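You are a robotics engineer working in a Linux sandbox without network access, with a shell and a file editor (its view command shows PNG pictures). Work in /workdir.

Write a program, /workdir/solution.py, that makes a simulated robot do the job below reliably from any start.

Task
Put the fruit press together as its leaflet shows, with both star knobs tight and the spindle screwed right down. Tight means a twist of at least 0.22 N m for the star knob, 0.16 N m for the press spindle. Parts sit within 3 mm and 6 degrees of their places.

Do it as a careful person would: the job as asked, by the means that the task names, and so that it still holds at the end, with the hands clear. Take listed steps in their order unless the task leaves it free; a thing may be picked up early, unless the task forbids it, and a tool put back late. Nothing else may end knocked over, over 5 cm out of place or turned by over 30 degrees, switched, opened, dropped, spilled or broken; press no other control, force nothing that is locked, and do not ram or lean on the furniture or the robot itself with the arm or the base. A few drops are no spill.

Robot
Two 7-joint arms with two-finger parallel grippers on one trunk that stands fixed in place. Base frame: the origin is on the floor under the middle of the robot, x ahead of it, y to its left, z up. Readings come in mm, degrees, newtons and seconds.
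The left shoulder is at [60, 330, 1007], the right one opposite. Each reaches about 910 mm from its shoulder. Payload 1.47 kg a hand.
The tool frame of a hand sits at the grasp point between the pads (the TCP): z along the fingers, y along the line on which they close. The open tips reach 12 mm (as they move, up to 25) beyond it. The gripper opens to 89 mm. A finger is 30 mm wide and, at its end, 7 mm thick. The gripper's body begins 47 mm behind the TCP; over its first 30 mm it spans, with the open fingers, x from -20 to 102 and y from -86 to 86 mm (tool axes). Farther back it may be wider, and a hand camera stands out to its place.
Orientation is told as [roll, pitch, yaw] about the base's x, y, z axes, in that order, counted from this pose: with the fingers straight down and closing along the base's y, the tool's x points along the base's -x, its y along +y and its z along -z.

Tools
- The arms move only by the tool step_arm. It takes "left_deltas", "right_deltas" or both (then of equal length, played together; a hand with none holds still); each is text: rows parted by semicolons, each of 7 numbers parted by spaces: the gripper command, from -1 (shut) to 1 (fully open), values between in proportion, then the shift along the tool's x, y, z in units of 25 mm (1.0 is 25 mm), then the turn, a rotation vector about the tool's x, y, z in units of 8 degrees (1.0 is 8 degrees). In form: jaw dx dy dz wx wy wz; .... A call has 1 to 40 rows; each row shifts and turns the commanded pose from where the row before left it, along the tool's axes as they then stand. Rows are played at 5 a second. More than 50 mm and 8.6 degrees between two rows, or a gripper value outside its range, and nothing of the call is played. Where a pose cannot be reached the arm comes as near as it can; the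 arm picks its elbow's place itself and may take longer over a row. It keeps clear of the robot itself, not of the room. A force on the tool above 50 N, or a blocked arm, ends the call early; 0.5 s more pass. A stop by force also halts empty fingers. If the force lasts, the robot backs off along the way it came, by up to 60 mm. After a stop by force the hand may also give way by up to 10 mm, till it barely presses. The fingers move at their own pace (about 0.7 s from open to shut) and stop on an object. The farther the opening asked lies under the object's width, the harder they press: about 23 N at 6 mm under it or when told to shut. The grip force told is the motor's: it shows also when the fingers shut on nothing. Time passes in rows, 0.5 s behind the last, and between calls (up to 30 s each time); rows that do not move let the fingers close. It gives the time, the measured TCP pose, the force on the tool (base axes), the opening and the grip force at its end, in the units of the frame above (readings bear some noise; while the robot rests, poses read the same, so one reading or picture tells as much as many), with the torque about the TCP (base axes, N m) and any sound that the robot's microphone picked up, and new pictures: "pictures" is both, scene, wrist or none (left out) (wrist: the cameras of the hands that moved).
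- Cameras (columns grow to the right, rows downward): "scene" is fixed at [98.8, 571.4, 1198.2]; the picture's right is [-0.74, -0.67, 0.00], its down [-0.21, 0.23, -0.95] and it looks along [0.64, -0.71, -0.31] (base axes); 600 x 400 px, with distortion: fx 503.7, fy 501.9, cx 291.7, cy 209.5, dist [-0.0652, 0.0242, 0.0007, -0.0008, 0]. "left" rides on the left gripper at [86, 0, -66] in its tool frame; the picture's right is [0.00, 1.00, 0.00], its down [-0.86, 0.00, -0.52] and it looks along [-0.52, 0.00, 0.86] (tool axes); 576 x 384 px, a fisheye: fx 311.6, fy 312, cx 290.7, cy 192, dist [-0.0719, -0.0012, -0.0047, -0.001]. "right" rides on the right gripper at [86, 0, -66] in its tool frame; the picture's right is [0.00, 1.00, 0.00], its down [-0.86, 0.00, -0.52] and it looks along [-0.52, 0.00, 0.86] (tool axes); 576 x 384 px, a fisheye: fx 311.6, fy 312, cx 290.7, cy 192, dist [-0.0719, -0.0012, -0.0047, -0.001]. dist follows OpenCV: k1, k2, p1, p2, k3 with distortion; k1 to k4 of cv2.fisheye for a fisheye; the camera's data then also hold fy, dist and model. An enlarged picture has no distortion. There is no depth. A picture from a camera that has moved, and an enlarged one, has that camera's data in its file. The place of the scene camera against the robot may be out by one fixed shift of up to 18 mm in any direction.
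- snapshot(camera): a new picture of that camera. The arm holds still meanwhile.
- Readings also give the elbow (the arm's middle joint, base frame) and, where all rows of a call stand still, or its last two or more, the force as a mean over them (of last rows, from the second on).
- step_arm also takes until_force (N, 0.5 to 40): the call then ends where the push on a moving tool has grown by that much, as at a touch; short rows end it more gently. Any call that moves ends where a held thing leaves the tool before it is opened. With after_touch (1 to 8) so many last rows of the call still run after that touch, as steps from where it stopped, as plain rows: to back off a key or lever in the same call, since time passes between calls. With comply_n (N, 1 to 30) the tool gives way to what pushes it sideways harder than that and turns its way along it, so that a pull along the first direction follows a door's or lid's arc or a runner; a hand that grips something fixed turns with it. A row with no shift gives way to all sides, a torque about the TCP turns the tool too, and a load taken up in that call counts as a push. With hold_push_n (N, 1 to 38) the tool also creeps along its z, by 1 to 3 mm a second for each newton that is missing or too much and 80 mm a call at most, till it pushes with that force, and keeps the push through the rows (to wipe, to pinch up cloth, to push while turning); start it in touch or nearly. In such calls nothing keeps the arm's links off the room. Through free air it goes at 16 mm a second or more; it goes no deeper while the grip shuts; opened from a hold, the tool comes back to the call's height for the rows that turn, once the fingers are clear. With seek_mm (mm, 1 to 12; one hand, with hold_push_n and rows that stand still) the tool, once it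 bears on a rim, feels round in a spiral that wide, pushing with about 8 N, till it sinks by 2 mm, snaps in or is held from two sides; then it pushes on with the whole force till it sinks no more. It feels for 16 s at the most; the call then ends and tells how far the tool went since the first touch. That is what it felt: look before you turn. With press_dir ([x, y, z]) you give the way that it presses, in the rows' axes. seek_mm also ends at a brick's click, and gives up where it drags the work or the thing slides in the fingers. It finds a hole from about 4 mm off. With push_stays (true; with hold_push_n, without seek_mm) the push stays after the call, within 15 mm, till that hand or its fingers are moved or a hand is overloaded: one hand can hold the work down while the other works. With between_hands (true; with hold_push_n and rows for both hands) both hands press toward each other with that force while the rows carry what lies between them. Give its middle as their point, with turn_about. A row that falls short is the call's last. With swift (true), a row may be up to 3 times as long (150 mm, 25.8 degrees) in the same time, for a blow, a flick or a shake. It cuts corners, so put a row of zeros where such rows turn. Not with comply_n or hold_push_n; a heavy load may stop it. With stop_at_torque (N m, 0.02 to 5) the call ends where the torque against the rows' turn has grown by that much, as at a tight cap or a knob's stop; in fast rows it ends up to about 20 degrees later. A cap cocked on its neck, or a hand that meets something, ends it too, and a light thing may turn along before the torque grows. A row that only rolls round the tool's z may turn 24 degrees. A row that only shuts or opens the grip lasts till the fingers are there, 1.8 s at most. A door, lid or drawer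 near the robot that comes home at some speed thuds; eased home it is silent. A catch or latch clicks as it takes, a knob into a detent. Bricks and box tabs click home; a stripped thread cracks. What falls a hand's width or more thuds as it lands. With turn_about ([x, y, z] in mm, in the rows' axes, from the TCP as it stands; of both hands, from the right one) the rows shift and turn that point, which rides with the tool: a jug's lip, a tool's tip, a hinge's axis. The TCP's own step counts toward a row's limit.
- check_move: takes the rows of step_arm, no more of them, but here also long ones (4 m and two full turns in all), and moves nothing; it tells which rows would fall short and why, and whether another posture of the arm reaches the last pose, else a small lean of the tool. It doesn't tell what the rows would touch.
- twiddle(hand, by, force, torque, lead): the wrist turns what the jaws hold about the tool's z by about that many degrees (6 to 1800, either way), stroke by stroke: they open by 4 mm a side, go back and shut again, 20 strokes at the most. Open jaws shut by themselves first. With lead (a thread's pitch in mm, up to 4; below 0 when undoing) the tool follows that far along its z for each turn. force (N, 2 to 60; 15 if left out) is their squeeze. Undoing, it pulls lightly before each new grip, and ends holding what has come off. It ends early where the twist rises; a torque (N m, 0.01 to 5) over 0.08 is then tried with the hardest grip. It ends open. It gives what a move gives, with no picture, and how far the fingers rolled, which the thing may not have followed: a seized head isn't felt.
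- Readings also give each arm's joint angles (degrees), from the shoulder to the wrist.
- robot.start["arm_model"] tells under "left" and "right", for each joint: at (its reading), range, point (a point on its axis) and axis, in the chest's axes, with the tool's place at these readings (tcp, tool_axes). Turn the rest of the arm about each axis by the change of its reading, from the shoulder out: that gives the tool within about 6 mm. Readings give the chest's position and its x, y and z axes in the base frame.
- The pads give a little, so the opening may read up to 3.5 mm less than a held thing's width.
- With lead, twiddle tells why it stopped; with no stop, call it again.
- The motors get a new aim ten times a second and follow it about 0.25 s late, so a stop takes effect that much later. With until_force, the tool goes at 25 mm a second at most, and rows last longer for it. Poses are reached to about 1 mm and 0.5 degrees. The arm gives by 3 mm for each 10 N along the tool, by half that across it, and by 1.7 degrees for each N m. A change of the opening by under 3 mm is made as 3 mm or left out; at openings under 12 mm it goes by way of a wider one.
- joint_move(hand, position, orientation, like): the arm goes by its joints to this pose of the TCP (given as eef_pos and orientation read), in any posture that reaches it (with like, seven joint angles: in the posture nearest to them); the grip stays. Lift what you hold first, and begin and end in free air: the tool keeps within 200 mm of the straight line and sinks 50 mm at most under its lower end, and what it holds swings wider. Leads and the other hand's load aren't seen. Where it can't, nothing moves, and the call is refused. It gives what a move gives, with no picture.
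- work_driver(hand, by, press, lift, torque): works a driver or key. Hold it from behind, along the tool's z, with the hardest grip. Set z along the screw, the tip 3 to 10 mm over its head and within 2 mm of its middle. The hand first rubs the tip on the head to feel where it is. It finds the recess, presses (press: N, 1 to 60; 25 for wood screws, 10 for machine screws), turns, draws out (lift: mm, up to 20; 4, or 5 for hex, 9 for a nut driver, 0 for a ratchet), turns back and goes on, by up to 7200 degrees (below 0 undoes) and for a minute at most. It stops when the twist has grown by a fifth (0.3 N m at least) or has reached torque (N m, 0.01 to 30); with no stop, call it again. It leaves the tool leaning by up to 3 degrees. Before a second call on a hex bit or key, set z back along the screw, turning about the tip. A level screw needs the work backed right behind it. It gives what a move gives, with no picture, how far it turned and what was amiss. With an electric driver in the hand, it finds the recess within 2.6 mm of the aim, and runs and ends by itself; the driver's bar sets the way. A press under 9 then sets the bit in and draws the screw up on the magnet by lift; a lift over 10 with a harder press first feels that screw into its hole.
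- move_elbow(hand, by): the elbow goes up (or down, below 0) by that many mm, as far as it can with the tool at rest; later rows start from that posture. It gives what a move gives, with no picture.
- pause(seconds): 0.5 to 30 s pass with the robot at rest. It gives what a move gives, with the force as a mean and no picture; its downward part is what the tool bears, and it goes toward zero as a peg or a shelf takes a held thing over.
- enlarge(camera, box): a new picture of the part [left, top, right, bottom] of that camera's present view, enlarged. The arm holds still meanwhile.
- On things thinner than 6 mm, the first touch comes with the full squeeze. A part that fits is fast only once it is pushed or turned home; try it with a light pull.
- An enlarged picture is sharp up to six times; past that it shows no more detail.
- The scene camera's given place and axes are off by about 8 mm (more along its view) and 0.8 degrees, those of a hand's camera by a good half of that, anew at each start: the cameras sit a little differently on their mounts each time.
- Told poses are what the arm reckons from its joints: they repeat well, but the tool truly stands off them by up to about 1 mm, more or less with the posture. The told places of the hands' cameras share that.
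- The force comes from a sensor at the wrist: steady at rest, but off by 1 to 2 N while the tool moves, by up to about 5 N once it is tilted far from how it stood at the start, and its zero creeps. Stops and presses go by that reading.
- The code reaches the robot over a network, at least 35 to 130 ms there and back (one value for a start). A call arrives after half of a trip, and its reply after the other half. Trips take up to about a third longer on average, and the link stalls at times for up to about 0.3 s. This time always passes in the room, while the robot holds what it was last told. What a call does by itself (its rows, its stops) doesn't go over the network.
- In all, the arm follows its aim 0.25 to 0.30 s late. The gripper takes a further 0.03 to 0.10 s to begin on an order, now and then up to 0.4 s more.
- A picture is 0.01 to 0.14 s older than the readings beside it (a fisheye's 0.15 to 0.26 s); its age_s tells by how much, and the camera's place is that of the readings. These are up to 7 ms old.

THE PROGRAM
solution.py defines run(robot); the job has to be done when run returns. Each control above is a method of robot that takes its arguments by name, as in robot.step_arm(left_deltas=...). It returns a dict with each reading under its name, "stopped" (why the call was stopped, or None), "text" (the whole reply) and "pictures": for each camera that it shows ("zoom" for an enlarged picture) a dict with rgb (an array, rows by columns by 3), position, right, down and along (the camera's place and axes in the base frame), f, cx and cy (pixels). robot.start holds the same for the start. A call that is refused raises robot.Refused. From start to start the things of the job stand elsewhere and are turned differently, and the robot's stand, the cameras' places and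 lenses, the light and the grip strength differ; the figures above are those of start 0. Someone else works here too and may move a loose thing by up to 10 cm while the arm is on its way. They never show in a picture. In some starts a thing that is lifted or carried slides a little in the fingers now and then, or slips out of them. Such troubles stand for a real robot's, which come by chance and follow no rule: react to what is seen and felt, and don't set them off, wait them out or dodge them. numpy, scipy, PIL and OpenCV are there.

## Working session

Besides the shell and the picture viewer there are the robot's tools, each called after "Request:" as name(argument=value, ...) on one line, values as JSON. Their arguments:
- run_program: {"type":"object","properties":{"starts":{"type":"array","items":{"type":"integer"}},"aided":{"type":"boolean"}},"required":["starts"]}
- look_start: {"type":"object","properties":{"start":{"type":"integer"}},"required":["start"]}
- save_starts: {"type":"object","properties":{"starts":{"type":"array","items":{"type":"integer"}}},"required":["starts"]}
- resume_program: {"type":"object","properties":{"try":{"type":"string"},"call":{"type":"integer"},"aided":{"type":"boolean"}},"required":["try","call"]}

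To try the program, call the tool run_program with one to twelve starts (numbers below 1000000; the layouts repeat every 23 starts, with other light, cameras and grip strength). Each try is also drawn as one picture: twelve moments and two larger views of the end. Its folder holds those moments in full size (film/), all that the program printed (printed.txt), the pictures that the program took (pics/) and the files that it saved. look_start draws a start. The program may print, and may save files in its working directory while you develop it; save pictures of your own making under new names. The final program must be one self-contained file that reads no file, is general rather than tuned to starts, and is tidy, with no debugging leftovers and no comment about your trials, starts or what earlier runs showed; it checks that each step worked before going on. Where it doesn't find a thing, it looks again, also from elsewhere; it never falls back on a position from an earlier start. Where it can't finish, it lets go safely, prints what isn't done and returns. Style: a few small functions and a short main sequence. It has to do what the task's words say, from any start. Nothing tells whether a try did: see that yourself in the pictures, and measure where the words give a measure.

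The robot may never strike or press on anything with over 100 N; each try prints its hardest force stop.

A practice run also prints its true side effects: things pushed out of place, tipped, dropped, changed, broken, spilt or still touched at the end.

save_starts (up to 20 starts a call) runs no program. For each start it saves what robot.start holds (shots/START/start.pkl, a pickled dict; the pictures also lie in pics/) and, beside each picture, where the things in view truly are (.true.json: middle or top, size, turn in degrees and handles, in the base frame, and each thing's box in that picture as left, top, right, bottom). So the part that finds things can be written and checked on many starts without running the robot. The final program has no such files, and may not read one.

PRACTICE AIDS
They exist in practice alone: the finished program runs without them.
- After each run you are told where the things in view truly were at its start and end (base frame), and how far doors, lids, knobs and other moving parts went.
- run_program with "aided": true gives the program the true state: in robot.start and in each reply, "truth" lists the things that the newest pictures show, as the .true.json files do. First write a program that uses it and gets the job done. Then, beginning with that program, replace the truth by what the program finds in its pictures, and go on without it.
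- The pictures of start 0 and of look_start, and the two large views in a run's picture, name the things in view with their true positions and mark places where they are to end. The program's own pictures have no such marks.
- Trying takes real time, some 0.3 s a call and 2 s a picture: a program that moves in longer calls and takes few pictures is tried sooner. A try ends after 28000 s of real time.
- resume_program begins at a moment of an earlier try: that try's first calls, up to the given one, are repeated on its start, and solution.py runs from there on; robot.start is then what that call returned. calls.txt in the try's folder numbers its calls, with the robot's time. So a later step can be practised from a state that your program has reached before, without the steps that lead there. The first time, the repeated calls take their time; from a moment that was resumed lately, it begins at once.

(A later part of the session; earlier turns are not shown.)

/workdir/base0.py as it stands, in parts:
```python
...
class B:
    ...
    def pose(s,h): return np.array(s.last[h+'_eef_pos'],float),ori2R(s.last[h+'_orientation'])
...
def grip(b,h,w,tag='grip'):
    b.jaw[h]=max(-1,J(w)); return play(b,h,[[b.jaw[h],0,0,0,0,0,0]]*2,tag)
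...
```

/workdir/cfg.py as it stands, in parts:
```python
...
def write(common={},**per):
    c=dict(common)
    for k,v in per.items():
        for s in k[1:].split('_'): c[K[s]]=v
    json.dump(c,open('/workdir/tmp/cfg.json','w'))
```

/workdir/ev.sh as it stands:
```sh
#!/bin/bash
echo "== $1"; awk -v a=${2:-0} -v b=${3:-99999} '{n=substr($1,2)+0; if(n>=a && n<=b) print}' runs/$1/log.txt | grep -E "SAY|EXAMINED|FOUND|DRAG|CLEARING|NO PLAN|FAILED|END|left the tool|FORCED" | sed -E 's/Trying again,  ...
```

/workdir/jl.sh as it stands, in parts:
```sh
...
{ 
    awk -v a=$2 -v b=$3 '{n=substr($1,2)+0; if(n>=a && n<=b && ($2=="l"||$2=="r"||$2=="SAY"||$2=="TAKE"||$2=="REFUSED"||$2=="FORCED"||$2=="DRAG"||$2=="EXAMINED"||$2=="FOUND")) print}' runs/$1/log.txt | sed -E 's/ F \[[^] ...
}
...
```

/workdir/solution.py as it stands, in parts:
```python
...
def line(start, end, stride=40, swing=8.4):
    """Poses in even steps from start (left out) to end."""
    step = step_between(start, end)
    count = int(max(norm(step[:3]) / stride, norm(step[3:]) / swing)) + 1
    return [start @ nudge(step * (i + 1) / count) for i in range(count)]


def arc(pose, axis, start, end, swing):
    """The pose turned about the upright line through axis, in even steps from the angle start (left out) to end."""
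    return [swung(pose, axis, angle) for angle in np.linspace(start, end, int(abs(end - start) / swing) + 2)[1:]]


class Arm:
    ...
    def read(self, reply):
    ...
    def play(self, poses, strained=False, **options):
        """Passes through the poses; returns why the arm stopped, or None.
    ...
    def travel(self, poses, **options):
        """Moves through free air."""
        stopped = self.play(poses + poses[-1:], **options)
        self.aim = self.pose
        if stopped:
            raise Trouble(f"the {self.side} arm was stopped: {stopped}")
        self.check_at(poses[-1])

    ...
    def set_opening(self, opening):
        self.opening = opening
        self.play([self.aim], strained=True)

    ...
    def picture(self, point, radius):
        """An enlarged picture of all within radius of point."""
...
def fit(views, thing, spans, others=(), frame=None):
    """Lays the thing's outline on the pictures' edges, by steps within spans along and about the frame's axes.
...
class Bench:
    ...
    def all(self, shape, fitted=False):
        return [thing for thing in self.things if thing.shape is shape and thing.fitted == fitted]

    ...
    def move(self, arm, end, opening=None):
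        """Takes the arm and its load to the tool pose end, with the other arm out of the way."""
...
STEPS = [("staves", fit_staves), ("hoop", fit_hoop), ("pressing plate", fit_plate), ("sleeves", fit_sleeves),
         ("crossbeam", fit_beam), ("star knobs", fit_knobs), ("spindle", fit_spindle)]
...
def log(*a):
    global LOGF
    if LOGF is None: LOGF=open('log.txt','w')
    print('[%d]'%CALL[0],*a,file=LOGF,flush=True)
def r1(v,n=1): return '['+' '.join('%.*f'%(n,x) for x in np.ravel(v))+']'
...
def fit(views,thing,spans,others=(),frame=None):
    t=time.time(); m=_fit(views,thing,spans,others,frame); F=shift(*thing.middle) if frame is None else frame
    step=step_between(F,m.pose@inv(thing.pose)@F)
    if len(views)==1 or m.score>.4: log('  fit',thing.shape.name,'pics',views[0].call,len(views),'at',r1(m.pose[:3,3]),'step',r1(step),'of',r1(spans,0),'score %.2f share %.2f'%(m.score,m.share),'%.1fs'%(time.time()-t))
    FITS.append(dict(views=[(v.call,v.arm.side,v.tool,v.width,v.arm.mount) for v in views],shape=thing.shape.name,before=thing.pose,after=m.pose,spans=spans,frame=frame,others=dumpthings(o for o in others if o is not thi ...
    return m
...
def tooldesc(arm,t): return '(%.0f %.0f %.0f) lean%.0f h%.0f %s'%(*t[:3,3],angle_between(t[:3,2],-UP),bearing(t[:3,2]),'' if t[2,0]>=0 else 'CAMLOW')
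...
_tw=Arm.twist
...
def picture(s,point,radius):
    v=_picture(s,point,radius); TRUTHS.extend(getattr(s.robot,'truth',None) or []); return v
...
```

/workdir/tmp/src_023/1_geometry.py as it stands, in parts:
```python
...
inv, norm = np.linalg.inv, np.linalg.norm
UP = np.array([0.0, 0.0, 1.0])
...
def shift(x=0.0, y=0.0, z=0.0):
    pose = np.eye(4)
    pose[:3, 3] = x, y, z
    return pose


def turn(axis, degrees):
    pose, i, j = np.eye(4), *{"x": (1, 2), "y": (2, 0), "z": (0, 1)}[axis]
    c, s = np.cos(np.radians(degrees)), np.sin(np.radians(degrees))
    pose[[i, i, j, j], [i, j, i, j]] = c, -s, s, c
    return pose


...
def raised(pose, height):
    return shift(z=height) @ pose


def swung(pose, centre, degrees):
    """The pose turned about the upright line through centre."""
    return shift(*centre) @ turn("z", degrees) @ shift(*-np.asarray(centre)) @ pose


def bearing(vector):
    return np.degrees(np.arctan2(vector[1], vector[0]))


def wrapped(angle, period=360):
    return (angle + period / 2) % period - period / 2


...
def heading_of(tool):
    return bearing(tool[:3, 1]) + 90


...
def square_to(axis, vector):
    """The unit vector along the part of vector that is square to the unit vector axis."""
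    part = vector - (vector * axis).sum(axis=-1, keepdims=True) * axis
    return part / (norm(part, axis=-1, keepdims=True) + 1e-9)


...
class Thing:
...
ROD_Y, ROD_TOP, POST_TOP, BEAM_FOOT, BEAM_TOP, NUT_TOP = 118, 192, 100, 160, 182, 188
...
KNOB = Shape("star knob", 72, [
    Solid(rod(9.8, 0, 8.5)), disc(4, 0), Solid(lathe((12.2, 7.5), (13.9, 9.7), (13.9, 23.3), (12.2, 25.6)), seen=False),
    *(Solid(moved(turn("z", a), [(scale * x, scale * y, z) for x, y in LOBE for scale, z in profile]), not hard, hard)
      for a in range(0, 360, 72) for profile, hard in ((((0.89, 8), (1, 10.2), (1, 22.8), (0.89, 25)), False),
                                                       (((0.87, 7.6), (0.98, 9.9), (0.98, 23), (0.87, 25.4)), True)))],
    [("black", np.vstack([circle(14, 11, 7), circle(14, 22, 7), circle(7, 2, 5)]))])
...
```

```bash
cd /workdir; for s in 29 41; do grep -a "RAW\|YAW" runs/024_start$s/log.txt | sed -E 's/^\[[0-9]*\] //; s/RAW //; s/ F \[[^]]*\]//; s/ hand / h/; s/ w / w/; s/ score / s/' | awk '{ if($1=="YAW"){print line " => " $0; line=""} else {sub(/^(fwd|back) /,""); line=line " " $0}}' | cut -c1-230; echo; done
```

```text
 open [0.01 -0.00 -0.02] w46.5 h-5.5 => YAW stop -33.6 z 918.8 s0.85 h-5.5
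 shut [0.01 -0.04 0.03] w33.3 h-5.4 [0.21 0.16 0.19] w33.3 h-7.4 [0.17 0.20 0.13] w33.3 h-9.2 [0.20 0.21 0.06] w33.3 h-11.0 => YAW fwd False 32.3 z 918.3 s0.42 h-11.0
 [0.41 0.30 0.09] w33.3 h-12.9 [0.28 0.23 0.14] w33.3 h-14.8 [0.28 0.29 0.16] w33.6 h-17.0 => YAW fwd True 27.2 z 918.6 s0.75 h-17.1
 [0.34 0.12 0.20] w33.6 h-18.2 [0.38 0.30 0.05] w33.6 h-20.4 [0.11 -0.03 0.19] w33.6 h-22.2 => YAW fwd True 25.0 z 918.9 s0.87 h-22.8
 [0.29 -0.13 0.00] w33.6 h-23.8 [0.20 0.16 0.12] w33.6 h-25.7 [0.60 0.22 -0.15] w33.6 h-27.6 => YAW fwd True 23.2 z 919.0 s0.87 h-27.6
 [0.09 -0.32] w33.6 h-25.7 [0.36 0.09] w33.6 h-23.7 [-0.31 -0.18] w33.6 h-21.6 => YAW back 27.8 z 918.9 s0.91 h-21.6
 [-0.18 -0.15] w33.6 h-20.2 [0.21 -0.30] w33.6 h-18.0 [-0.09 -0.01] w33.6 h-16.0 => YAW back 31.3 z 918.3 s0.55 h-16.0
 [-0.16 -0.27] w33.6 h-13.9 [-0.11 0.03] w33.6 h-11.9 [-0.18 -0.02] w33.6 h-10.0 => YAW back 31.7 z 918.5 s0.49 h-10.0
 open [-0.01 0.01 0.00] w45.9 h-15.3 => YAW stop 16.2 z 918.6 s0.77 h-15.8
 shut [0.05 -0.07 -0.00] w32.8 h-15.7 [0.44 0.27 0.27] w32.8 h-17.6 [0.02 0.23 0.24] w32.8 h-19.8 [0.26 0.02 0.13] w33.3 h-21.6 => YAW fwd True 14.1 z 918.8 s0.85 h-21.7
 [0.41 0.14 0.19] w33.3 h-23.5 [0.14 0.17 0.03] w33.6 h-25.3 [0.01 0.32 -0.01] w33.6 h-27.6 => YAW fwd True 12.9 z 918.8 s0.82 h-27.6
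 [0.06 0.29 -0.06] w33.6 h-28.7 [0.41 0.16 -0.09] w33.6 h-30.7 [-0.02 -0.09 -0.04] w33.9 h-32.8 => YAW fwd True 11.9 z 918.8 s0.80 h-33.2
 [0.30 -0.11 -0.13] w33.9 h-34.6 [0.30 0.31 0.12] w33.9 h-36.5 [0.05 0.21 0.23] w33.9 h-38.4 => YAW fwd True 11.0 z 918.8 s0.82 h-38.4
 [-0.04 0.13] w33.9 h-36.7 [0.03 -0.16] w33.9 h-34.5 [-0.36 -0.22] w33.9 h-32.4 => YAW back 11.7 z 918.8 s0.79 h-32.4
 [-0.38 -0.24] w33.6 h-30.7 [-0.17 0.14] w33.6 h-28.6 [-0.09 -0.08] w33.6 h-26.5 => YAW back 12.2 z 918.8 s0.82 h-27.0
 [-0.12 0.13] w33.3 h-24.3 [-0.05 -0.02] w33.3 h-22.6 [-0.12 0.01] w32.8 h-20.7 => YAW back 13.5 z 918.9 s0.82 h-20.2

 open [-0.02 -0.01 -0.02] w46.1 h-34.4 => YAW stop 33.2 z 920.8 s0.83 h-34.4
 shut [0.10 -0.09 0.12] w32.8 h-34.5 [0.37 0.04 0.06] w32.8 h-36.3 [0.20 0.07 -0.03] w32.8 h-38.2 [0.51 0.15 0.22] w32.8 h-39.9 => YAW fwd True 30.3 z 920.9 s0.87 h-39.9
 [0.06 0.26 0.11] w33.3 h-42.0 [0.17 0.32 0.31] w33.3 h-43.7 [0.42 0.27 0.38] w33.3 h-45.9 => YAW fwd True 28.7 z 921.0 s0.85 h-45.9
 [0.47 0.37 0.20] w33.6 h-47.1 [0.14 0.07 0.08] w33.6 h-49.2 [0.50 0.33 0.37] w33.6 h-51.2 => YAW fwd True 26.3 z 921.0 s0.88 h-51.1
 [0.17 -0.10 0.33] w33.6 h-53.2 [0.50 0.08 0.21] w33.9 h-55.0 [0.20 -0.02 -0.16] w33.9 h-57.1 => YAW fwd True 25.4 z 920.9 s0.89 h-57.1
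 [-0.31 0.23] w33.9 h-55.1 [0.16 -0.21] w33.6 h-53.2 [0.11 0.21] w33.6 h-51.2 => YAW back 26.1 z 920.9 s0.87 h-51.2
 [0.07 -0.00] w33.6 h-48.9 [0.09 0.26] w33.3 h-47.0 [0.09 -0.01] w33.3 h-45.1 => YAW back 26.3 z 920.9 s0.86 h-45.1
 [-0.21 -0.00] w32.8 h-43.0 [-0.14 -0.28] w32.8 h-41.3 [-0.26 -0.14] w32.8 h-39.5 => YAW back 29.6 z 920.9 s0.90 h-39.4
 open [0.01 0.01 0.01] w46.4 h-23.0 => YAW stop 12.5 z 921.0 s0.90 h-22.5
 shut [-0.03 -0.14 -0.05] w32.3 h-23.0 [0.49 0.15 0.37] w32.3 h-24.9 [0.18 0.04 0.28] w32.3 h-26.7 [0.52 0.02 0.45] w32.8 h-28.9 => YAW fwd True 9.8 z 920.9 s0.88 h-28.9
 [0.48 0.26 0.29] w32.8 h-30.0 [0.33 0.38 0.50] w32.8 h-32.1 [0.57 0.46 0.12] w33.3 h-34.2 => YAW fwd True 6.4 z 920.9 s0.87 h-34.6
 [0.64 0.22 0.20] w33.3 h-35.8 [0.14 0.37 0.39] w33.3 h-37.8 [0.25 0.21 0.39] w33.6 h-39.9 => YAW fwd True 4.3 z 920.7 s0.81 h-39.7
 [0.51 0.08 0.00] w33.6 h-41.5 [0.41 0.38 0.40] w33.6 h-43.8 [0.35 0.30 0.05] w33.9 h-45.8 => YAW fwd True 4.0 z 920.5 s0.85 h-45.8
 [-0.01 0.26] w33.6 h-43.8 [-0.18 0.13] w33.6 h-42.0 [0.00 0.12] w33.6 h-40.0 => YAW back 4.6 z 920.7 s0.86 h-39.6
 [-0.06 -0.03] w33.6 h-38.2 [-0.11 -0.05] w33.3 h-36.3 [0.10 0.05] w32.8 h-34.1 => YAW back 5.1 z 920.9 s0.89 h-34.1
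 [0.00 0.05] w32.8 h-32.4 [-0.16 -0.18] w32.3 h-30.8 [-0.05 -0.15] w32.3 h-28.9 => YAW back 5.9 z 920.8 s0.87 h-28.4
```

```bash
cd /workdir; export OMP_NUM_THREADS=1 OPENBLAS_NUM_THREADS=1; cat > hooks/knobtest.py <<'EOF'
_tt=turns_tight; KN={}
_tk2=tighten_knob
def tighten_knob(bench,knob):
    KN['b'],KN['k']=bench,knob; _tk2(bench,knob)
_ws=widest_stroke
def widest_stroke(bench,knob):
    r=_ws(bench,knob); KN['tool'],KN['sweep']=r[2],r[3]; log('STROKE',r[0].side,r[3],tooldesc(r[0],r[2])); return r
def knob_yaw(arm,tag):
    b,k=KN['b'],KN['k']; t=Thing(KNOB,raised(k.pose,b.table+BEAM_TOP-k.pose[2,3])); v=arm.picture(t.middle,40)
    m=max((fit([v],Thing(KNOB,t.pose@turn('z',a)),(1.5,1.5,1.5,0,0,12),[o for o in b.things if o is not k]) for a in(0,24,48)),key=lambda m:m.score)
    log('YAW',tag,'%.1f'%wrapped(bearing(m.pose[:,0]),72),'s%.2f'%m.score,'h%.0f'%heading_of(arm.pose))
def turns_tight(arm,axis,opening):
    b,k=KN['b'],KN['k']
    def raw(n=2):
        out=[_tw(arm,axis)-KN['rest'] for i in range(n)]; log('RAW',r1(out,2)); return out
    def look(tag):
        arm.set_opening(opening); here=arm.aim; KN['rest']=_tw(arm,axis); arm.travel([raised(here,15),raised(here,30)]); knob_yaw(arm,tag); arm.travel([raised(here,15),here]); arm.aim=here
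    def goto(a):
        start=raised(KN['tool'],b.table+BEAM_TOP-k.pose[2,3]); back=wrapped(heading_of(swung(start,axis,a))-heading_of(arm.aim))
        arm.travel(arc(swung(start,axis,a),axis,-back,0,22),strained=True,swift=True); arm.aim=swung(start,axis,a)
    def stroke(by,rate):
        arm.set_opening(0); arm.play(arc(arm.aim,axis,0,by,rate),strained=True); log('RAW','end %.2f'%((arm.torque+np.cross(arm.pose[:3,3]-axis,arm.force)/1000)[2]-KN['rest']))
    arm.set_opening(opening); rest=_tw(arm,axis); arm.set_opening(0); got=[]
    for i in range(4): arm.play([swung(arm.pose,axis,-2)]); got.append(_tw(arm,axis)-rest)
    log('RAW',r1(got,2))
    if max(got)<.1: return False
    look('stop'); mid=-KN['sweep']/2
    if not KN.get('second'):
        KN['second']=1
        goto(mid); stroke(24,8); look('undo'); stroke(24,8); look('undo')
        for j in range(5):
            arm.set_opening(0)
            for i in range(4): arm.play([swung(arm.aim,axis,-3)],strained=True); raw()
            look('fwd')
    for rate in(3,3,3,8,8,8):
        goto(mid+18); stroke(-36,rate); look('hard%d'%rate)
    return True
EOF
python build.py spy full drop knobtest; python -c "import ast;ast.parse(open('solution.py').read())"; grep -n "def heading_of" -A3 src/1_geometry.py; grep -n "def swung" -A3 src/1_geometry.py; grep -n "def wrapped" -A3 src/1_geometry.py
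```

```text
90:def heading_of(tool):
91-    return bearing(tool[:3, 1]) + 90
92-
93-
72:def swung(pose, centre, degrees):
73-    """The pose turned about the upright line through centre."""
74-    return shift(*centre) @ turn("z", degrees) @ shift(*-np.asarray(centre)) @ pose
75-
81:def wrapped(angle, period=360):
82-    return (angle + period / 2) % period - period / 2
83-
84-
```

Request:
run_program(starts=[29,23,38,54,40], aided=true)

```text
start 29: the program ran to its end; ended at 927 s after 550 calls; force stops 0; side effects: none; picture: runs/025_start29/film.png
truly, at the start (base frame, mm): basket stave middle [634.0, 300.0, 796.0], turned -90.0 degrees; basket stave middle [634.0, 262.0, 796.0], turned -90.0 degrees; basket stave middle [634.0, 224.0, 796.0], turned -90.0 degrees; basket stave middle [634.0, 186.0, 796.0], turned -90.0 degrees; basket stave middle [634.0, 148.0, 796.0], turned -90.0 degrees; basket stave middle [634.0, 110.0, 796.0], turned -90.0 degrees; basket stave middle [706.0, 300.0, 796.0], turned -90.0 degrees; basket stave middle [706.0, 262.0, 796.0], turned -90.0 degrees; basket stave middle [706.0, 224.0, 796.0], turned -90.0 degrees; basket stave middle [706.0, 186.0, 796.0], turned -90.0 degrees; basket stave middle [706.0, 148.0, 796.0], turned -90.0 degrees; basket stave middle [706.0, 110.0, 796.0], turned -90.0 degrees; basket hoop middle [826.0, -373.0, 749.0], turned 92.0 degrees; pressing plate middle [841.0, 192.0, 782.0], turned 172.0 degrees; press crossbeam middle [580.0, -88.0, 754.0], turned -89.0 degrees; spacer sleeve middle [504.0, -33.0, 770.0], turned 27.0 degrees
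truly, at the end (base frame, mm): basket stave middle [634.0, 300.0, 796.0], turned -90.0 degrees; basket stave middle [634.0, 262.0, 796.0], turned -90.0 degrees; basket stave middle [634.0, 224.0, 796.0], turned -90.0 degrees; basket stave middle [634.0, 186.0, 796.0], turned -90.0 degrees; basket stave middle [634.0, 148.0, 796.0], turned -90.0 degrees; basket stave middle [627.0, 110.0, 796.0], turned -90.0 degrees; basket stave middle [706.0, 300.0, 796.0], turned -90.0 degrees; basket stave middle [706.0, 262.0, 796.0], turned -90.0 degrees; basket stave middle [706.0, 224.0, 796.0], turned -90.0 degrees; basket stave middle [706.0, 186.0, 796.0], turned -90.0 degrees; basket stave middle [706.0, 148.0, 796.0], turned -90.0 degrees; basket stave middle [706.0, 110.0, 796.0], turned -90.0 degrees; basket hoop middle [826.0, -373.0, 749.0], turned 92.0 degrees; pressing plate middle [541.0, 269.0, 783.0], turned -79.0 degrees; press crossbeam middle [759.0, 40.0, 778.0], turned -88.0 degrees; spacer sleeve middle [725.0, -218.0, 870.0], turned -17.0 degrees
Trying again, as the crossbeam is not where it was
STEP FAILED crossbeam a crossbeam could not be brought to its place

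start 23: the program ran to its end; ended at 871 s after 518 calls; force stops 0; side effects: none; picture: runs/025_start23/film.png
truly, at the start (base frame, mm): basket stave middle [634.0, 200.0, 796.0], turned -90.0 degrees; basket stave middle [634.0, 162.0, 796.0], turned -90.0 degrees; basket stave middle [634.0, 124.0, 796.0], turned -90.0 degrees; basket stave middle [634.0, 86.0, 796.0], turned -90.0 degrees; basket stave middle [634.0, 48.0, 796.0], turned -90.0 degrees; basket stave middle [634.0, 10.0, 796.0], turned -90.0 degrees; basket stave middle [706.0, 200.0, 796.0], turned -90.0 degrees; basket stave middle [706.0, 162.0, 796.0], turned -90.0 degrees; basket stave middle [706.0, 124.0, 796.0], turned -90.0 degrees; basket stave middle [706.0, 86.0, 796.0], turned -90.0 degrees; basket stave middle [706.0, 48.0, 796.0], turned -90.0 degrees; basket stave middle [706.0, 10.0, 796.0], turned -90.0 degrees; basket hoop middle [765.0, -576.0, 749.0], turned 96.0 degrees; pressing plate middle [857.0, 110.0, 782.0], turned -90.0 degrees; press crossbeam middle [540.0, -156.0, 754.0], turned 87.0 degrees; spacer sleeve middle [614.0, -167.0, 770.0], turned 116.0 degrees
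truly, at the end (base frame, mm): basket stave middle [634.0, 200.0, 796.0], turned -90.0 degrees; basket stave middle [634.0, 162.0, 796.0], turned -90.0 degrees; basket stave middle [634.0, 124.0, 796.0], turned -90.0 degrees; basket stave middle [634.0, 86.0, 796.0], turned -90.0 degrees; basket stave middle [634.0, 48.0, 796.0], turned -90.0 degrees; basket stave middle [634.0, 10.0, 796.0], turned -90.0 degrees; basket stave middle [706.0, 200.0, 796.0], turned -90.0 degrees; basket stave middle [706.0, 162.0, 796.0], turned -90.0 degrees; basket stave middle [706.0, 124.0, 796.0], turned -90.0 degrees; basket stave middle [706.0, 86.0, 796.0], turned -90.0 degrees; basket stave middle [706.0, 48.0, 796.0], turned -90.0 degrees; basket stave middle [706.0, 10.0, 796.0], turned -90.0 degrees; basket hoop middle [765.0, -576.0, 749.0], turned 96.0 degrees; pressing plate middle [857.0, 110.0, 782.0], turned -90.0 degrees; press crossbeam middle [725.0, -200.0, 914.0], turned 90.0 degrees; spacer sleeve middle [724.0, -319.0, 870.0], turned 117.0 degrees

start 38: the program ran to its end; ended at 1098 s after 709 calls; force stops 0; side effects: none; picture: runs/025_start38/film.png
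truly, at the start (base frame, mm): basket stave middle [634.0, 400.0, 796.0], turned -90.0 degrees; basket stave middle [634.0, 362.0, 796.0], turned -90.0 degrees; basket stave middle [634.0, 324.0, 796.0], turned -90.0 degrees; basket stave middle [634.0, 286.0, 796.0], turned -90.0 degrees; basket stave middle [634.0, 248.0, 796.0], turned -90.0 degrees; basket stave middle [634.0, 210.0, 796.0], turned -90.0 degrees; basket stave middle [706.0, 400.0, 796.0], turned -90.0 degrees; basket stave middle [706.0, 362.0, 796.0], turned -90.0 degrees; basket stave middle [706.0, 324.0, 796.0], turned -90.0 degrees; basket stave middle [706.0, 286.0, 796.0], turned -90.0 degrees; basket stave middle [706.0, 248.0, 796.0], turned -90.0 degrees; basket stave middle [706.0, 210.0, 796.0], turned -90.0 degrees; basket hoop middle [799.0, -316.0, 749.0], turned -13.0 degrees; pressing plate middle [806.0, 422.0, 782.0], turned -70.0 degrees; press crossbeam middle [550.0, 0.0, 754.0], turned -90.0 degrees; spacer sleeve middle [507.0, -107.0, 770.0], turned -92.0 degrees
truly, at the end (base frame, mm): basket stave middle [634.0, 400.0, 796.0], turned -90.0 degrees; basket stave middle [634.0, 362.0, 796.0], turned -90.0 degrees; basket stave middle [634.0, 324.0, 796.0], turned -90.0 degrees; basket stave middle [634.0, 286.0, 796.0], turned -90.0 degrees; basket stave middle [634.0, 248.0, 796.0], turned -90.0 degrees; basket stave middle [634.0, 210.0, 796.0], turned -90.0 degrees; basket stave middle [706.0, 400.0, 796.0], turned -90.0 degrees; basket stave middle [706.0, 362.0, 796.0], turned -90.0 degrees; basket stave middle [706.0, 324.0, 796.0], turned -90.0 degrees; basket stave middle [706.0, 286.0, 796.0], turned -90.0 degrees; basket stave middle [706.0, 248.0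, 796.0], turned -90.0 degrees; basket stave middle [706.0, 210.0, 796.0], turned -90.0 degrees; basket hoop middle [799.0, -316.0, 749.0], turned -13.0 degrees; pressing plate middle [806.0, 422.0, 782.0], turned -70.0 degrees; press crossbeam middle [725.0, 0.0, 914.0], turned -90.0 degrees; spacer sleeve middle [724.0, 118.0, 870.0], turned -140.0 degrees
Trying again, as the star knob slipped out of the fingers

start 54: the program ran to its end; ended at 833 s after 510 calls; force stops 0; side effects: none; picture: runs/025_start54/film.png
truly, at the start (base frame, mm): basket stave middle [634.0, 350.0, 796.0], turned -90.0 degrees; basket stave middle [634.0, 312.0, 796.0], turned -90.0 degrees; basket stave middle [634.0, 274.0, 796.0], turned -90.0 degrees; basket stave middle [634.0, 236.0, 796.0], turned -90.0 degrees; basket stave middle [634.0, 198.0, 796.0], turned -90.0 degrees; basket stave middle [634.0, 160.0, 796.0], turned -90.0 degrees; basket stave middle [706.0, 350.0, 796.0], turned -90.0 degrees; basket stave middle [706.0, 312.0, 796.0], turned -90.0 degrees; basket stave middle [706.0, 274.0, 796.0], turned -90.0 degrees; basket stave middle [706.0, 236.0, 796.0], turned -90.0 degrees; basket stave middle [706.0, 198.0, 796.0], turned -90.0 degrees; basket stave middle [706.0, 160.0, 796.0], turned -90.0 degrees; basket hoop middle [783.0, -359.0, 749.0], turned 4.0 degrees; pressing plate middle [837.0, 311.0, 782.0], turned -149.0 degrees; press crossbeam middle [565.0, -26.0, 754.0], turned -93.0 degrees; spacer sleeve middle [506.0, -88.0, 770.0], turned 67.0 degrees
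truly, at the end (base frame, mm): basket stave middle [634.0, 350.0, 796.0], turned -90.0 degrees; basket stave middle [634.0, 312.0, 796.0], turned -90.0 degrees; basket stave middle [634.0, 274.0, 796.0], turned -90.0 degrees; basket stave middle [634.0, 236.0, 796.0], turned -90.0 degrees; basket stave middle [634.0, 198.0, 796.0], turned -90.0 degrees; basket stave middle [634.0, 160.0, 796.0], turned -90.0 degrees; basket stave middle [706.0, 350.0, 796.0], turned -90.0 degrees; basket stave middle [706.0, 312.0, 796.0], turned -90.0 degrees; basket stave middle [706.0, 274.0, 796.0], turned -90.0 degrees; basket stave middle [706.0, 236.0, 796.0], turned -90.0 degrees; basket stave middle [706.0, 198.0, 796.0], turned -90.0 degrees; basket stave middle [706.0, 160.0, 796.0], turned -90.0 degrees; basket hoop middle [783.0, -359.0, 749.0], turned 4.0 degrees; pressing plate middle [837.0, 311.0, 782.0], turned -149.0 degrees; press crossbeam middle [725.0, -51.0, 914.0], turned -90.0 degrees; spacer sleeve middle [725.0, -168.0, 870.0], turned 91.0 degrees

start 40: the program ran to its end; ended at 877 s after 517 calls; force stops 0; side effects: none; picture: runs/025_start40/film.png
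truly, at the start (base frame, mm): basket stave middle [634.0, 300.0, 796.0], turned -90.0 degrees; basket stave middle [634.0, 262.0, 796.0], turned -90.0 degrees; basket stave middle [634.0, 224.0, 796.0], turned -90.0 degrees; basket stave middle [634.0, 186.0, 796.0], turned -90.0 degrees; basket stave middle [634.0, 148.0, 796.0], turned -90.0 degrees; basket stave middle [634.0, 110.0, 796.0], turned -90.0 degrees; basket stave middle [706.0, 300.0, 796.0], turned -90.0 degrees; basket stave middle [706.0, 262.0, 796.0], turned -90.0 degrees; basket stave middle [706.0, 224.0, 796.0], turned -90.0 degrees; basket stave middle [706.0, 186.0, 796.0], turned -90.0 degrees; basket stave middle [706.0, 148.0, 796.0], turned -90.0 degrees; basket stave middle [706.0, 110.0, 796.0], turned -90.0 degrees; basket hoop middle [759.0, -360.0, 749.0], turned -89.0 degrees; pressing plate middle [832.0, 193.0, 782.0], turned -119.0 degrees; press crossbeam middle [562.0, -37.0, 754.0], turned -91.0 degrees; spacer sleeve middle [491.0, -13.0, 770.0], turned -81.0 degrees
truly, at the end (base frame, mm): basket stave middle [634.0, 300.0, 796.0], turned -90.0 degrees; basket stave middle [634.0, 262.0, 796.0], turned -90.0 degrees; basket stave middle [634.0, 224.0, 796.0], turned -90.0 degrees; basket stave middle [634.0, 186.0, 796.0], turned -90.0 degrees; basket stave middle [634.0, 148.0, 796.0], turned -90.0 degrees; basket stave middle [634.0, 110.0, 796.0], turned -90.0 degrees; basket stave middle [706.0, 300.0, 796.0], turned -90.0 degrees; basket stave middle [706.0, 262.0, 796.0], turned -90.0 degrees; basket stave middle [706.0, 224.0, 796.0], turned -90.0 degrees; basket stave middle [706.0, 186.0, 796.0], turned -90.0 degrees; basket stave middle [706.0, 148.0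, 796.0], turned -90.0 degrees; basket stave middle [706.0, 110.0, 796.0], turned -90.0 degrees; basket hoop middle [759.0, -360.0, 749.0], turned -89.0 degrees; pressing plate middle [832.0, 193.0, 782.0], turned -119.0 degrees; press crossbeam middle [725.0, -100.0, 914.0], turned -90.0 degrees; spacer sleeve middle [725.0, -218.0, 870.0], turned -24.0 degrees
```

```bash
cd /workdir; for s in 23 38 54 40; do echo "== $s"; grep -a "RAW\|YAW\|STROKE\|crack" runs/025_start$s/log.txt | sed -E 's/^\[[0-9]*\] //; s/RAW //; s/ s0\.[789][0-9]//' | awk '{ if($1=="YAW"){ $1=""; if($2 ~ /hard|undo/) printf "%s%s;", line, $0; else print "\n" line " =>" $0; line=""} else if($1=="STROKE") print "\n" $0; else {line=line " " $0}}' | grep -v '^$' | cut -c1-330; echo; done; ./ev.sh 025_start29 | head -50
```

```text
== 23
STROKE right 144 (726 -94 964) lean40 h93 
 [0.02 0.05 -0.02 0.01] [0.01 0.00 0.01 0.04] [-0.01 -0.02 -0.04 -0.01] [0.01 0.20 0.21 0.34] => stop -16.3 h3
 end -0.07 undo -3.9 h45; end 0.03 undo 19.7 h69;
 [0.03 0.01] [-0.01 -0.06] [0.02 -0.02] [0.02 0.00] => fwd 8.2 h57
 [0.04 0.02] [0.06 0.03] [0.10 0.11] [0.17 0.10] => fwd -3.2 h45
 [0.05 0.01] [0.10 0.09] [0.14 0.10] [0.15 0.17] => fwd -14.4 h33
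 [0.21 0.11] [0.29 0.13] [0.24 0.08] [0.27 0.13] => fwd -20.2 h21
 [0.24 0.19] [0.21 0.19] [0.24 0.22] [0.23 0.04] => fwd -20.7 h9
 end 0.29 hard3 -21.3 h3; end 0.23 hard3 -21.9 h3; end 0.21 hard3 -22.4 h3; end 0.21 hard8 -22.6 h3; end 0.31 hard8 -22.7 h3; end 0.20 hard8 -23.1 h3;
STROKE right 144 (723 -328 964) lean30 h78 
 [0.14 0.15 0.19 0.36] => stop -29.1 h-31
 end 0.27 hard3 35.9 h-12; end 0.18 hard3 35.2 h-12; end 0.38 hard3 34.7 h-12; end 0.20 hard8 34.4 h-12; end 0.04 hard8 34.1 h-12; end 0.23 hard8 33.3 h-12;

== 38
STROKE left 108 (718 111 965) lean30 h36 
 [0.25 0.26 0.35 0.26] => stop 32.4 h-36
 end -0.34 undo -33.8 h6; end -0.06 undo -9.9 h31;
 [0.07 0.01] [0.07 0.04] [0.10 0.07] [0.11 0.07] => fwd -21.5 h18
 [0.10 0.04] [0.15 0.08] [0.18 0.07] [0.27 0.10] => fwd -32.1 h6
 [0.25 0.16] [0.27 0.17] [0.37 0.29] [0.25 0.12] => fwd 32.4 h-6
 [0.22 0.05] [0.35 0.23] [0.17 0.19] [0.12 0.25] => fwd 30.0 h-18
 [0.16 0.26] [0.22 0.27] [0.17 0.20] [0.08 0.16] => fwd 29.9 h-30
 end 0.37 hard3 29.3 h-36; end 0.34 hard3 28.6 h-36; end 0.32 hard3 28.5 h-36; end 0.35 hard8 28.4 h-36; end 0.13 hard8 28.0 h-36; end 0.04 hard8 28.0 h-36;
STROKE right 144 (724 -129 965) lean30 h84 
 [0.02 -0.02 0.01 -0.01] [0.01 0.02 -0.02 -0.01] [-0.05 -0.02 -0.04 -0.05] [-0.03 -0.04 -0.03 0.00] [0.04 -0.01 -0.03 -0.02] [-0.01 -0.01 0.00 0.03] [0.00 -0.02 -0.00 -0.03] [0.04 0.04 0.04 0.05] [-0.01 0.00 -0.01 -0.04] [-0.01 0.00 -0.02 -0.02] [0.02 0.01 0.02 0.01] [0.04 0.03 0.00 0.01] [0.03 0.02 0.04 0.03] [0.16 0.21 0.16 0.
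 end 0.36 hard3 -31.0 h-7; end 0.17 hard3 -31.5 h-6; end 0.35 hard3 -32.3 h-7; end 0.32 hard8 -32.1 h-6; end 0.26 hard8 -32.7 h-6; end 0.15 hard8 -32.8 h-6;

== 54
STROKE left 108 (716 64 964) lean30 h27 
 [-0.03 0.01 0.45 0.21] => stop -14.2 h-60
 end -0.11 undo 6.2 h-3; end 0.03 undo 29.7 h21;
 [0.03 0.02] [0.01 0.04] [0.03 0.00] [0.01 0.03] => fwd 19.0 h9
 [0.07 0.04] [0.08 0.06] [0.08 0.07] [0.07 0.09] => fwd 6.9 s0.66 h-3
 [0.02 0.03] [0.07 0.05] [0.03 0.12] [0.22 0.07] => fwd -5.5 h-15
 [0.14 0.10] [0.26 0.23] [0.11 0.18] [0.36 0.25] => fwd -12.6 h-27
 [0.22 0.11] [0.17 0.19] [0.29 0.19] [0.24 0.10] => fwd -13.6 h-39
 end 0.27 hard3 -15.7 h-45; end 0.23 hard3 -18.1 h-45; end 0.25 hard3 -19.0 h-45; end 0.28 hard8 -19.4 h-45; end 0.43 hard8 -20.1 h-45; end 0.27 hard8 -20.2 h-45;
STROKE right 144 (726 -178 964) lean30 h93 
 [-0.00 0.20 0.17 0.17] => stop 23.5 h-12
 end 0.38 hard3 16.5 h3; end 0.37 hard3 16.0 h3; end 0.33 hard3 15.2 h3; end 0.27 hard8 14.7 h3; end 0.40 hard8 14.1 h3; end 0.37 hard8 13.9 h3;

== 40
STROKE left 108 (715 11 962) lean40 h36 
 [0.21 0.45 0.24 0.22] => stop 30.6 h-41
 end -0.39 undo -31.2 h6; end -0.08 undo -8.0 h30;
 [0.05 0.03] [0.03 -0.01] [0.05 0.02] [0.09 0.04] => fwd -18.8 h18
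 [0.06 0.04] [0.10 0.10] [0.07 0.11] [0.12 0.18] => fwd -29.2 h6
 [0.19 0.12] [0.14 0.17] [0.16 0.21] [0.25 0.19] => fwd 32.4 h-6
 [0.29 0.24] [0.11 0.17] [0.24 0.19] [0.23 0.26] => fwd 26.8 h-18
 [0.43 0.17] [0.26 0.22] [0.30 0.08] [0.28 0.15] => fwd 25.5 h-30
 end 0.24 hard3 25.0 h-36; end 0.22 hard3 24.6 h-36; end 0.08 hard3 24.2 h-36; end 0.18 hard8 23.6 h-36; end 0.24 hard8 23.5 h-36; end 0.32 hard8 23.3 h-37;
STROKE right 144 (725 -228 963) lean30 h93 
 [0.21 0.20 0.16 -0.10] => stop -16.9 h-20
 end 0.45 hard3 -22.0 h3; end 0.39 hard3 -22.5 h3; end 0.56 hard3 -23.2 h3; end 0.46 hard8 -23.7 h3; end 0.15 hard8 -23.9 h3; end 0.48 hard8 -24.2 h2;

== 025_start29
[84] SAY the crossbeam is not where it was
[117] EXAMINED 0.71 [825 22 770] up [0.00 1.00 0.00]
[117] FOUND truth ([812, 27, 781], 166, -92)
[117] NO PLAN for crossbeam [825 23 771]
[117] CLEARING pressing plate[841 189 780] 1s
[131] NO PLAN for crossbeam [825 23 771]
[131] CLEARING None 0s
[131] STEP FAILED crossbeam a crossbeam could not be brought to its place
[550] END real 1659 rss 414 cpu 161
```

```bash
cd /workdir; export OMP_NUM_THREADS=1 OPENBLAS_NUM_THREADS=1; grep -a "TAKE\|DONE" runs/025_start23/log.txt | cut -c1-100 | tail -5; sed -n 279,290p src/1_geometry.py; sed -n '/^def grip_at/,/^def all_round/p' src/1_geometry.py; sed -n '/^def hand_boxes/,/^@/p' src/1_geometry.py; grep -n "def pointing" -A4 src/1_geometry.py;  ./lg.sh 025_start29 66 86 170 | sed -E 's/\{[^}]*\}/{}/'
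```

```text
[88] DONE crossbeam
[88] TAKE star knob r g16 w33 take (547 -414 773) lean30 h-99  c10.8 | put (718 -89 964) lean30 h45 
[107] DONE star knob
[372] TAKE star knob r g12 w33 take (711 -422 771) lean10 h4  c5.0 | put (722 -320 962) lean10 h30  
[389] DONE star knob
SPINDLE = Shape("spindle", 180, [
    Solid(lathe((2.6, 0), (4.6, 2), (4.6, PILOT))), Solid(rod(7, PILOT - 0.5, HUB_FOOT), seen=False),
    Solid(lathe((11.8, HUB_FOOT), (13.8, HUB_FOOT + 2), (13.8, 80), (11.8, 82))),
    *(Solid(moved(shift(z=BAR_HEIGHT) @ turn("y", a), rod(3.9, 13, 46))) for a in (-90, 90))],
    [("red", grid((-7, 7), [0], (68, 78))),
     ("steel", np.vstack([grid((-40, -32, -24, 24, 32, 40), [0], [BAR_HEIGHT]), grid([0], [0], (10, 25))]))], spacing=3)
STAND = Shape("spindle stand", 180, [Solid(slab(19.9, 17.8, 0.3, 40)), disc(7.7, 40), Solid(slab(31.8, 17.8, 0, 3.7))],
              [("pale wood", grid((-14, 14), (-12, 0, 12), [38])), ("pale wood", grid((-28, 28), (-12, 12), [3]))])
LEAFLET = Shape("leaflet", 360, [Solid(moved(turn("y", 38), slab(1, 210, 2, 297)))],
                [("paper", moved(turn("y", 38), grid([0], range(-200, 201, 50), [8]))),
                 ("paper", moved(turn("y", 38), grid([0], (-203, 203), (10, 40, 70, 100)))),
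                 ("table", np.vstack([grid([-12], range(-200, 201, 100), [0]), grid((0, 20), (-250, 250), [0])]))], spacing=10)
def grip_at(top, heading, lean, forward, depth, width, opening, cost=0.0, lead=0):
    """A grip whose fingers reach so far forward of the point top and so deep under it, in the thing's axes."""
    tip = shift(forward - 15 * abs(cos(lean)), 0, 15 * cos(90 - lean) - depth)
    pose = shift(*top) @ turn("z", heading) @ tip @ pointing(0, lean) @ shift(z=-finger_reach(width))
    return Grip(pose, width, opening, cost + abs(lean - 28) / 15, lead)


def all_round(top, heading, forward, depth, width, leans=(35, 45, 55, 67, 79, 90), frames=(UPRIGHT,), play=10, cost=5, lead=20):
def hand_boxes(opening):
    """The fingers, their links, the gripper's body and the camera as (low, high) corners in tool axes."""
    y, z = opening / 2, finger_reach(opening)
    finger = [((-16, y, z - 50), (16, y + 7, z)), ((-9, y, z - 50), (9, y + 14, z - 12)),
              ((-15, y, -50), (15, y + 18, z - 39)), ((-8, y, z - 78), (8, y + 33, z - 50)),
              ((-7, 40, -88), (7, 53 + 0.73 * y, z - 62))]
    other = [((x0, -y1, z0), (x1, -y0, z1)) for (x0, y0, z0), (x1, y1, z1) in finger]
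    body = [((-23, -50, -75), (23, 50, -47)), ((-29, -50, -110), (29, 50, -75)), ((-38, -48, -200), (38, 48, -110)),
            ((-56, -15, -121), (0, 15, -84)), ((70, -15, -102), (108, 15, -64)), ((0, -8, -132), (85, 8, -90))]
    return np.array(finger + other + body, float)


@lru_cache(None)
85:def pointing(heading, lean):
86-    """Tool axes that lean from straight down toward heading, with the camera on the upper side."""
87-    return turn("z", heading) @ turn("y", -lean) @ turn("x", 180)
88-
89-
[66] r t144 1 [717.7 10.3 898.5] [-0.2 29.9 -135.3] F [0.4 -0.4 0.6] T [0.03 0.06 0.05] w 38.4
[67] r t145 6 [718.0 10.6 953.7] [-0.2 29.9 -135.3] F [0.8 -0.1 -0.2] T [0.04 0.06 0.04] w 38.4
[68] fit sleeve pics 68 1 at [725.5 19.5 840.6] step [-1.0 2.2 1.9 -0.0 0.1 -0.0] score 0.92 share 0.87
[68] truth-fit [-0.6 -237.5 -0.6] tilt 0 vs 0.1 yaw -61.5
[68] DONE sleeve
[68] PUT_IN crossbeam [725.6 -100.7 898.7] real 314
[68] planned in
[68] TAKE crossbeam r g42 w36 take (579 -68 771) lean30 h90 c6.1 | put (726 -81 931) lean30 h89 c2.4 gap0 
[69] r t150 11 [578.5 -67.7 825.6] [-0.1 29.7 -90.1] F [0.3 -0.5 0.1] T [0.08 0.01 0.04] w 52.4
[70] fit crossbeam pics 70 1 at [580.1 -87.4 738.5] step [0.4 0.0 0.0 0.0 0.0 0.2] score 0.67 share 0.78
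[70] truth-fit [-0.1 55.4 1.3] tilt 0 vs 0.0 yaw 0.3
[71] r t151 4 [580.6 -67.9 811.5] [0.2 30.3 -89.1] F [0.7 -0.5 0.8] T [0.03 0.05 0.05] w 52.4
[72] r t154 7 {} [580.0 -67.3 770.6] [-0.1 29.7 -89.3] F [0.9 -0.4 0.8] T [0.01 0.07 0.07] w 52.4
[73] r t155 1 [580.2 -67.5 771.0] [-0.1 29.7 -89.3] F [1.3 -0.6 0.9] T [0.04 0.03 -0.01] w 36.1
[74] r t156 5 [579.6 -67.5 796.0] [-0.1 29.5 -89.3] F [0.6 -0.5 -1.6] T [-0.06 0.06 0.05] w 36.1
[75] r t162 16 [725.8 -81.3 976.1] [-0.1 29.9 -90.9] F [0.4 -0.7 -1.9] T [-0.01 0.02 0.03] w 36.1
[76] fit crossbeam pics 76 1 at [725.2 -101.3 943.9] step [-0.0 -0.2 0.0 -0.1 -0.0 0.1] score 0.59 share 0.67
[76] truth-fit [0.8 82.4 0.8] tilt 0 vs 0.2 yaw -0.0
[77] fit base pics 77 1 at [725.5 -100.7 738.7] step [-0.0 -0.1 0.0 0.0 0.0 0.0] score 0.96 share 0.33
[78] r t164 2 [726.4 -80.4 976.4] [-0.2 29.7 -90.4] F [0.7 -0.3 -1.2] T [-0.10 0.05 0.05] w 36.1
[79] r t164 1 {} [725.4 -80.9 970.0] [0.4 29.7 -90.1] F [0.5 -0.1 -1.5] T [-0.11 0.03 0.03] w 36.1
[80] r t166 15 {} [726.0 -81.0 961.5] [0.1 30.5 -90.1] F [0.2 -0.6 -0.9] T [0.08 0.00 0.04] w 36.1 stopped in row 7 (right hand): the force on the tool ch
[81] r t171 1 {} [726.2 -81.6 946.5] [0.3 39.0 -89.4] F [0.9 -0.9 0.3] T [0.15 0.02 0.01] w 36.1 the right tool went since the first touch: 
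[82] r t172 1 [726.1 -81.6 946.6] [0.3 38.9 -89.4] F [0.2 -0.7 0.2] T [0.08 0.00 0.03] w 52.4
[83] r t174 6 [726.5 -81.5 1002.0] [0.3 38.9 -89.4] F [0.3 -0.5 0.6] T [0.02 0.00 0.03] w 52.4
[84] fit crossbeam pics 84 1 at [726.7 -101.1 898.6] step [1.1 -0.4 -0.1 -0.1 0.0 -3.3] score 0.18 share 0.74
[84] truth-fit [85.3 128.0 -131.8] tilt 166 vs 0.1 yaw 1.8
[84] SAY Trying again, as the crossbeam is not where it was
[85] r t175 1 [726.0 -81.5 1008.3] [0.3 38.9 -89.3] F [0.6 -0.3 0.4] T [0.01 0.04 0.07] w 52.4
[85] SEARCH crossbeam
[86] r t178 13 [700.1 -550.4 1080.9] [0.1 30.8 -179.7] F [0.5 -0.4 0.0] T [0.05 0.05 0.03] w 0.0
```

```bash
cd /workdir; export OMP_NUM_THREADS=1 OPENBLAS_NUM_THREADS=1; cat > hooks/knobexp.py <<'EOF'
def experiment(b,base):
    k=b.all(KNOB,True)[0]; axis=k.pose[:3,3]; arm,grip,tool,sweep=widest_stroke(b,k); opening=grip.opening
    mid=swung(tool,axis,-sweep/2); log('STROKE',arm.side,sweep,tooldesc(arm,mid),r1(k.pose[:3,3]))
    def yaw(tag):
        t=Thing(KNOB,k.pose); v=arm.picture(t.middle,40)
        m=max((fit([v],Thing(KNOB,t.pose@turn('z',a)),(1.5,1.5,1.5,0,0,12),[o for o in b.things if o is not k]) for a in(0,24,48)),key=lambda m:m.score)
        log('YAW',tag,'%.1f'%wrapped(bearing(m.pose[:,0]),72),'s%.2f'%m.score)
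    def tw(): return (arm.torque+np.cross(arm.pose[:3,3]-axis,arm.force)/1000)[2]
    def down(pose,op):
        arm.opening=op; arm.travel(line(arm.pose,raised(pose,30),20)); arm.travel(line(arm.pose,pose,8)); arm.aim=pose; z=_tw(arm,axis); return z,arm.force.copy()
    def up(tag): arm.travel(line(arm.pose,raised(arm.pose,30),12)); yaw(tag)
    b.move(arm,raised(mid,30),opening); yaw('first')
    for test in CFG['tests']:
        if test[0]=='pull':
            z,F=down(mid,opening); arm.set_opening(0)
            for i in range(1,9): arm.play([raised(mid,1.5*i)],strained=True); log('RAW pull',r1(arm.force-F),'z %.1f'%arm.pose[2,3],'grip',arm.robot.last[arm.side+'_grasp_force'])
            arm.set_opening(opening); up('pull')
        if test[0]=='grip':
            start=swung(shift(*test[1]*square_to(UP,mid[:3,2]),)@raised(mid,test[2]),axis,20); z,F=down(start,opening); arm.set_opening(0); out=[]
            for i in range(4): arm.play(arc(arm.aim,axis,0,-10,2.5),strained=True); out.append('%.2f/%.1f'%(tw()-z,arm.width))
            log('RAW',*out); arm.set_opening(opening); up(str(test))
        if test[0]=='press':
            s=test[1]; start=swung(mid,axis,20)@shift(y=s*22); z,F=down(start,89); out=[]
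            arm.play([start@shift(y=s*y) for y in np.linspace(2,5.7+test[2],5)],strained=True); log('RAW in',r1(arm.force-F),'%.2f'%(tw()-z),arm.width)
            for i in range(4): arm.play(arc(arm.aim,axis,0,-10,2.5),strained=True); out.append('%.2f/%.2f/%.0fN'%(tw()-z,_tw(arm,axis)-z,norm(arm.force-F)))
            log('RAW',*out); arm.play([arm.aim@shift(y=-s*y) for y in(4,8,test[2]+6)],strained=True); up(str(test))
STEPS[:]=[('experiment',experiment)]
EOF
python - <<'EOF'
from cfg import write
write(dict(state='/workdir/runs/025_start23/state_372.pkl',tests=[['pull'],['grip',-6,0],['grip',-11,0],['grip',8,0],['grip',13,0],['press',1,3],['press',-1,3],['press',1,5],['press',-1,5]]))
EOF
python build.py spy full drop knobexp; python -c "import ast;ast.parse(open('solution.py').read())"; sed -n '372,373p' runs/025_start23/calls.txt | cut -c1-100; grep -n "def square_to" -A4 src/1_geometry.py
```

```text
372 617.1 s step_arm
373 621.9 s step_arm
99:def square_to(axis, vector):
100-    """The unit vector along the part of vector that is square to the unit vector axis."""
101-    part = vector - (vector * axis).sum(axis=-1, keepdims=True) * axis
102-    return part / (norm(part, axis=-1, keepdims=True) + 1e-9)
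103-
```

Request:
resume_program(try="025_start23", call=372, aided=true)

```text
start 23: the program ran to its end; ended at 641 s after 18 calls; force stops 0; side effects: none; picture: runs/026_start23/film.png
truly, at the start (base frame, mm): basket stave middle [634.0, 200.0, 796.0], turned -90.0 degrees; basket stave middle [634.0, 162.0, 796.0], turned -90.0 degrees; basket stave middle [634.0, 124.0, 796.0], turned -90.0 degrees; basket stave middle [634.0, 86.0, 796.0], turned -90.0 degrees; basket stave middle [634.0, 48.0, 796.0], turned -90.0 degrees; basket stave middle [634.0, 10.0, 796.0], turned -90.0 degrees; basket stave middle [706.0, 200.0, 796.0], turned -90.0 degrees; basket stave middle [706.0, 162.0, 796.0], turned -90.0 degrees; basket stave middle [706.0, 124.0, 796.0], turned -90.0 degrees; basket stave middle [706.0, 86.0, 796.0], turned -90.0 degrees; basket stave middle [706.0, 48.0, 796.0], turned -90.0 degrees; basket stave middle [706.0, 10.0, 796.0], turned -90.0 degrees; basket hoop middle [765.0, -576.0, 749.0], turned 96.0 degrees; pressing plate middle [857.0, 110.0, 782.0], turned -90.0 degrees; press crossbeam middle [540.0, -156.0, 754.0], turned 87.0 degrees; spacer sleeve middle [614.0, -167.0, 770.0], turned 116.0 degrees
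truly, at the end (base frame, mm): basket stave middle [634.0, 200.0, 796.0], turned -90.0 degrees; basket stave middle [634.0, 162.0, 796.0], turned -90.0 degrees; basket stave middle [634.0, 124.0, 796.0], turned -90.0 degrees; basket stave middle [634.0, 86.0, 796.0], turned -90.0 degrees; basket stave middle [634.0, 48.0, 796.0], turned -90.0 degrees; basket stave middle [634.0, 10.0, 796.0], turned -90.0 degrees; basket stave middle [706.0, 200.0, 796.0], turned -90.0 degrees; basket stave middle [706.0, 162.0, 796.0], turned -90.0 degrees; basket stave middle [706.0, 124.0, 796.0], turned -90.0 degrees; basket stave middle [706.0, 86.0, 796.0], turned -90.0 degrees; basket stave middle [706.0, 48.0, 796.0], turned -90.0 degrees; basket stave middle [706.0, 10.0, 796.0], turned -90.0 degrees; basket hoop middle [765.0, -576.0, 749.0], turned 96.0 degrees; pressing plate middle [857.0, 110.0, 782.0], turned -90.0 degrees; press crossbeam middle [725.0, -200.0, 914.0], turned 90.0 degrees; spacer sleeve middle [724.0, -319.0, 870.0], turned 117.0 degrees
Not done: experiment; the right arm fell short.
```

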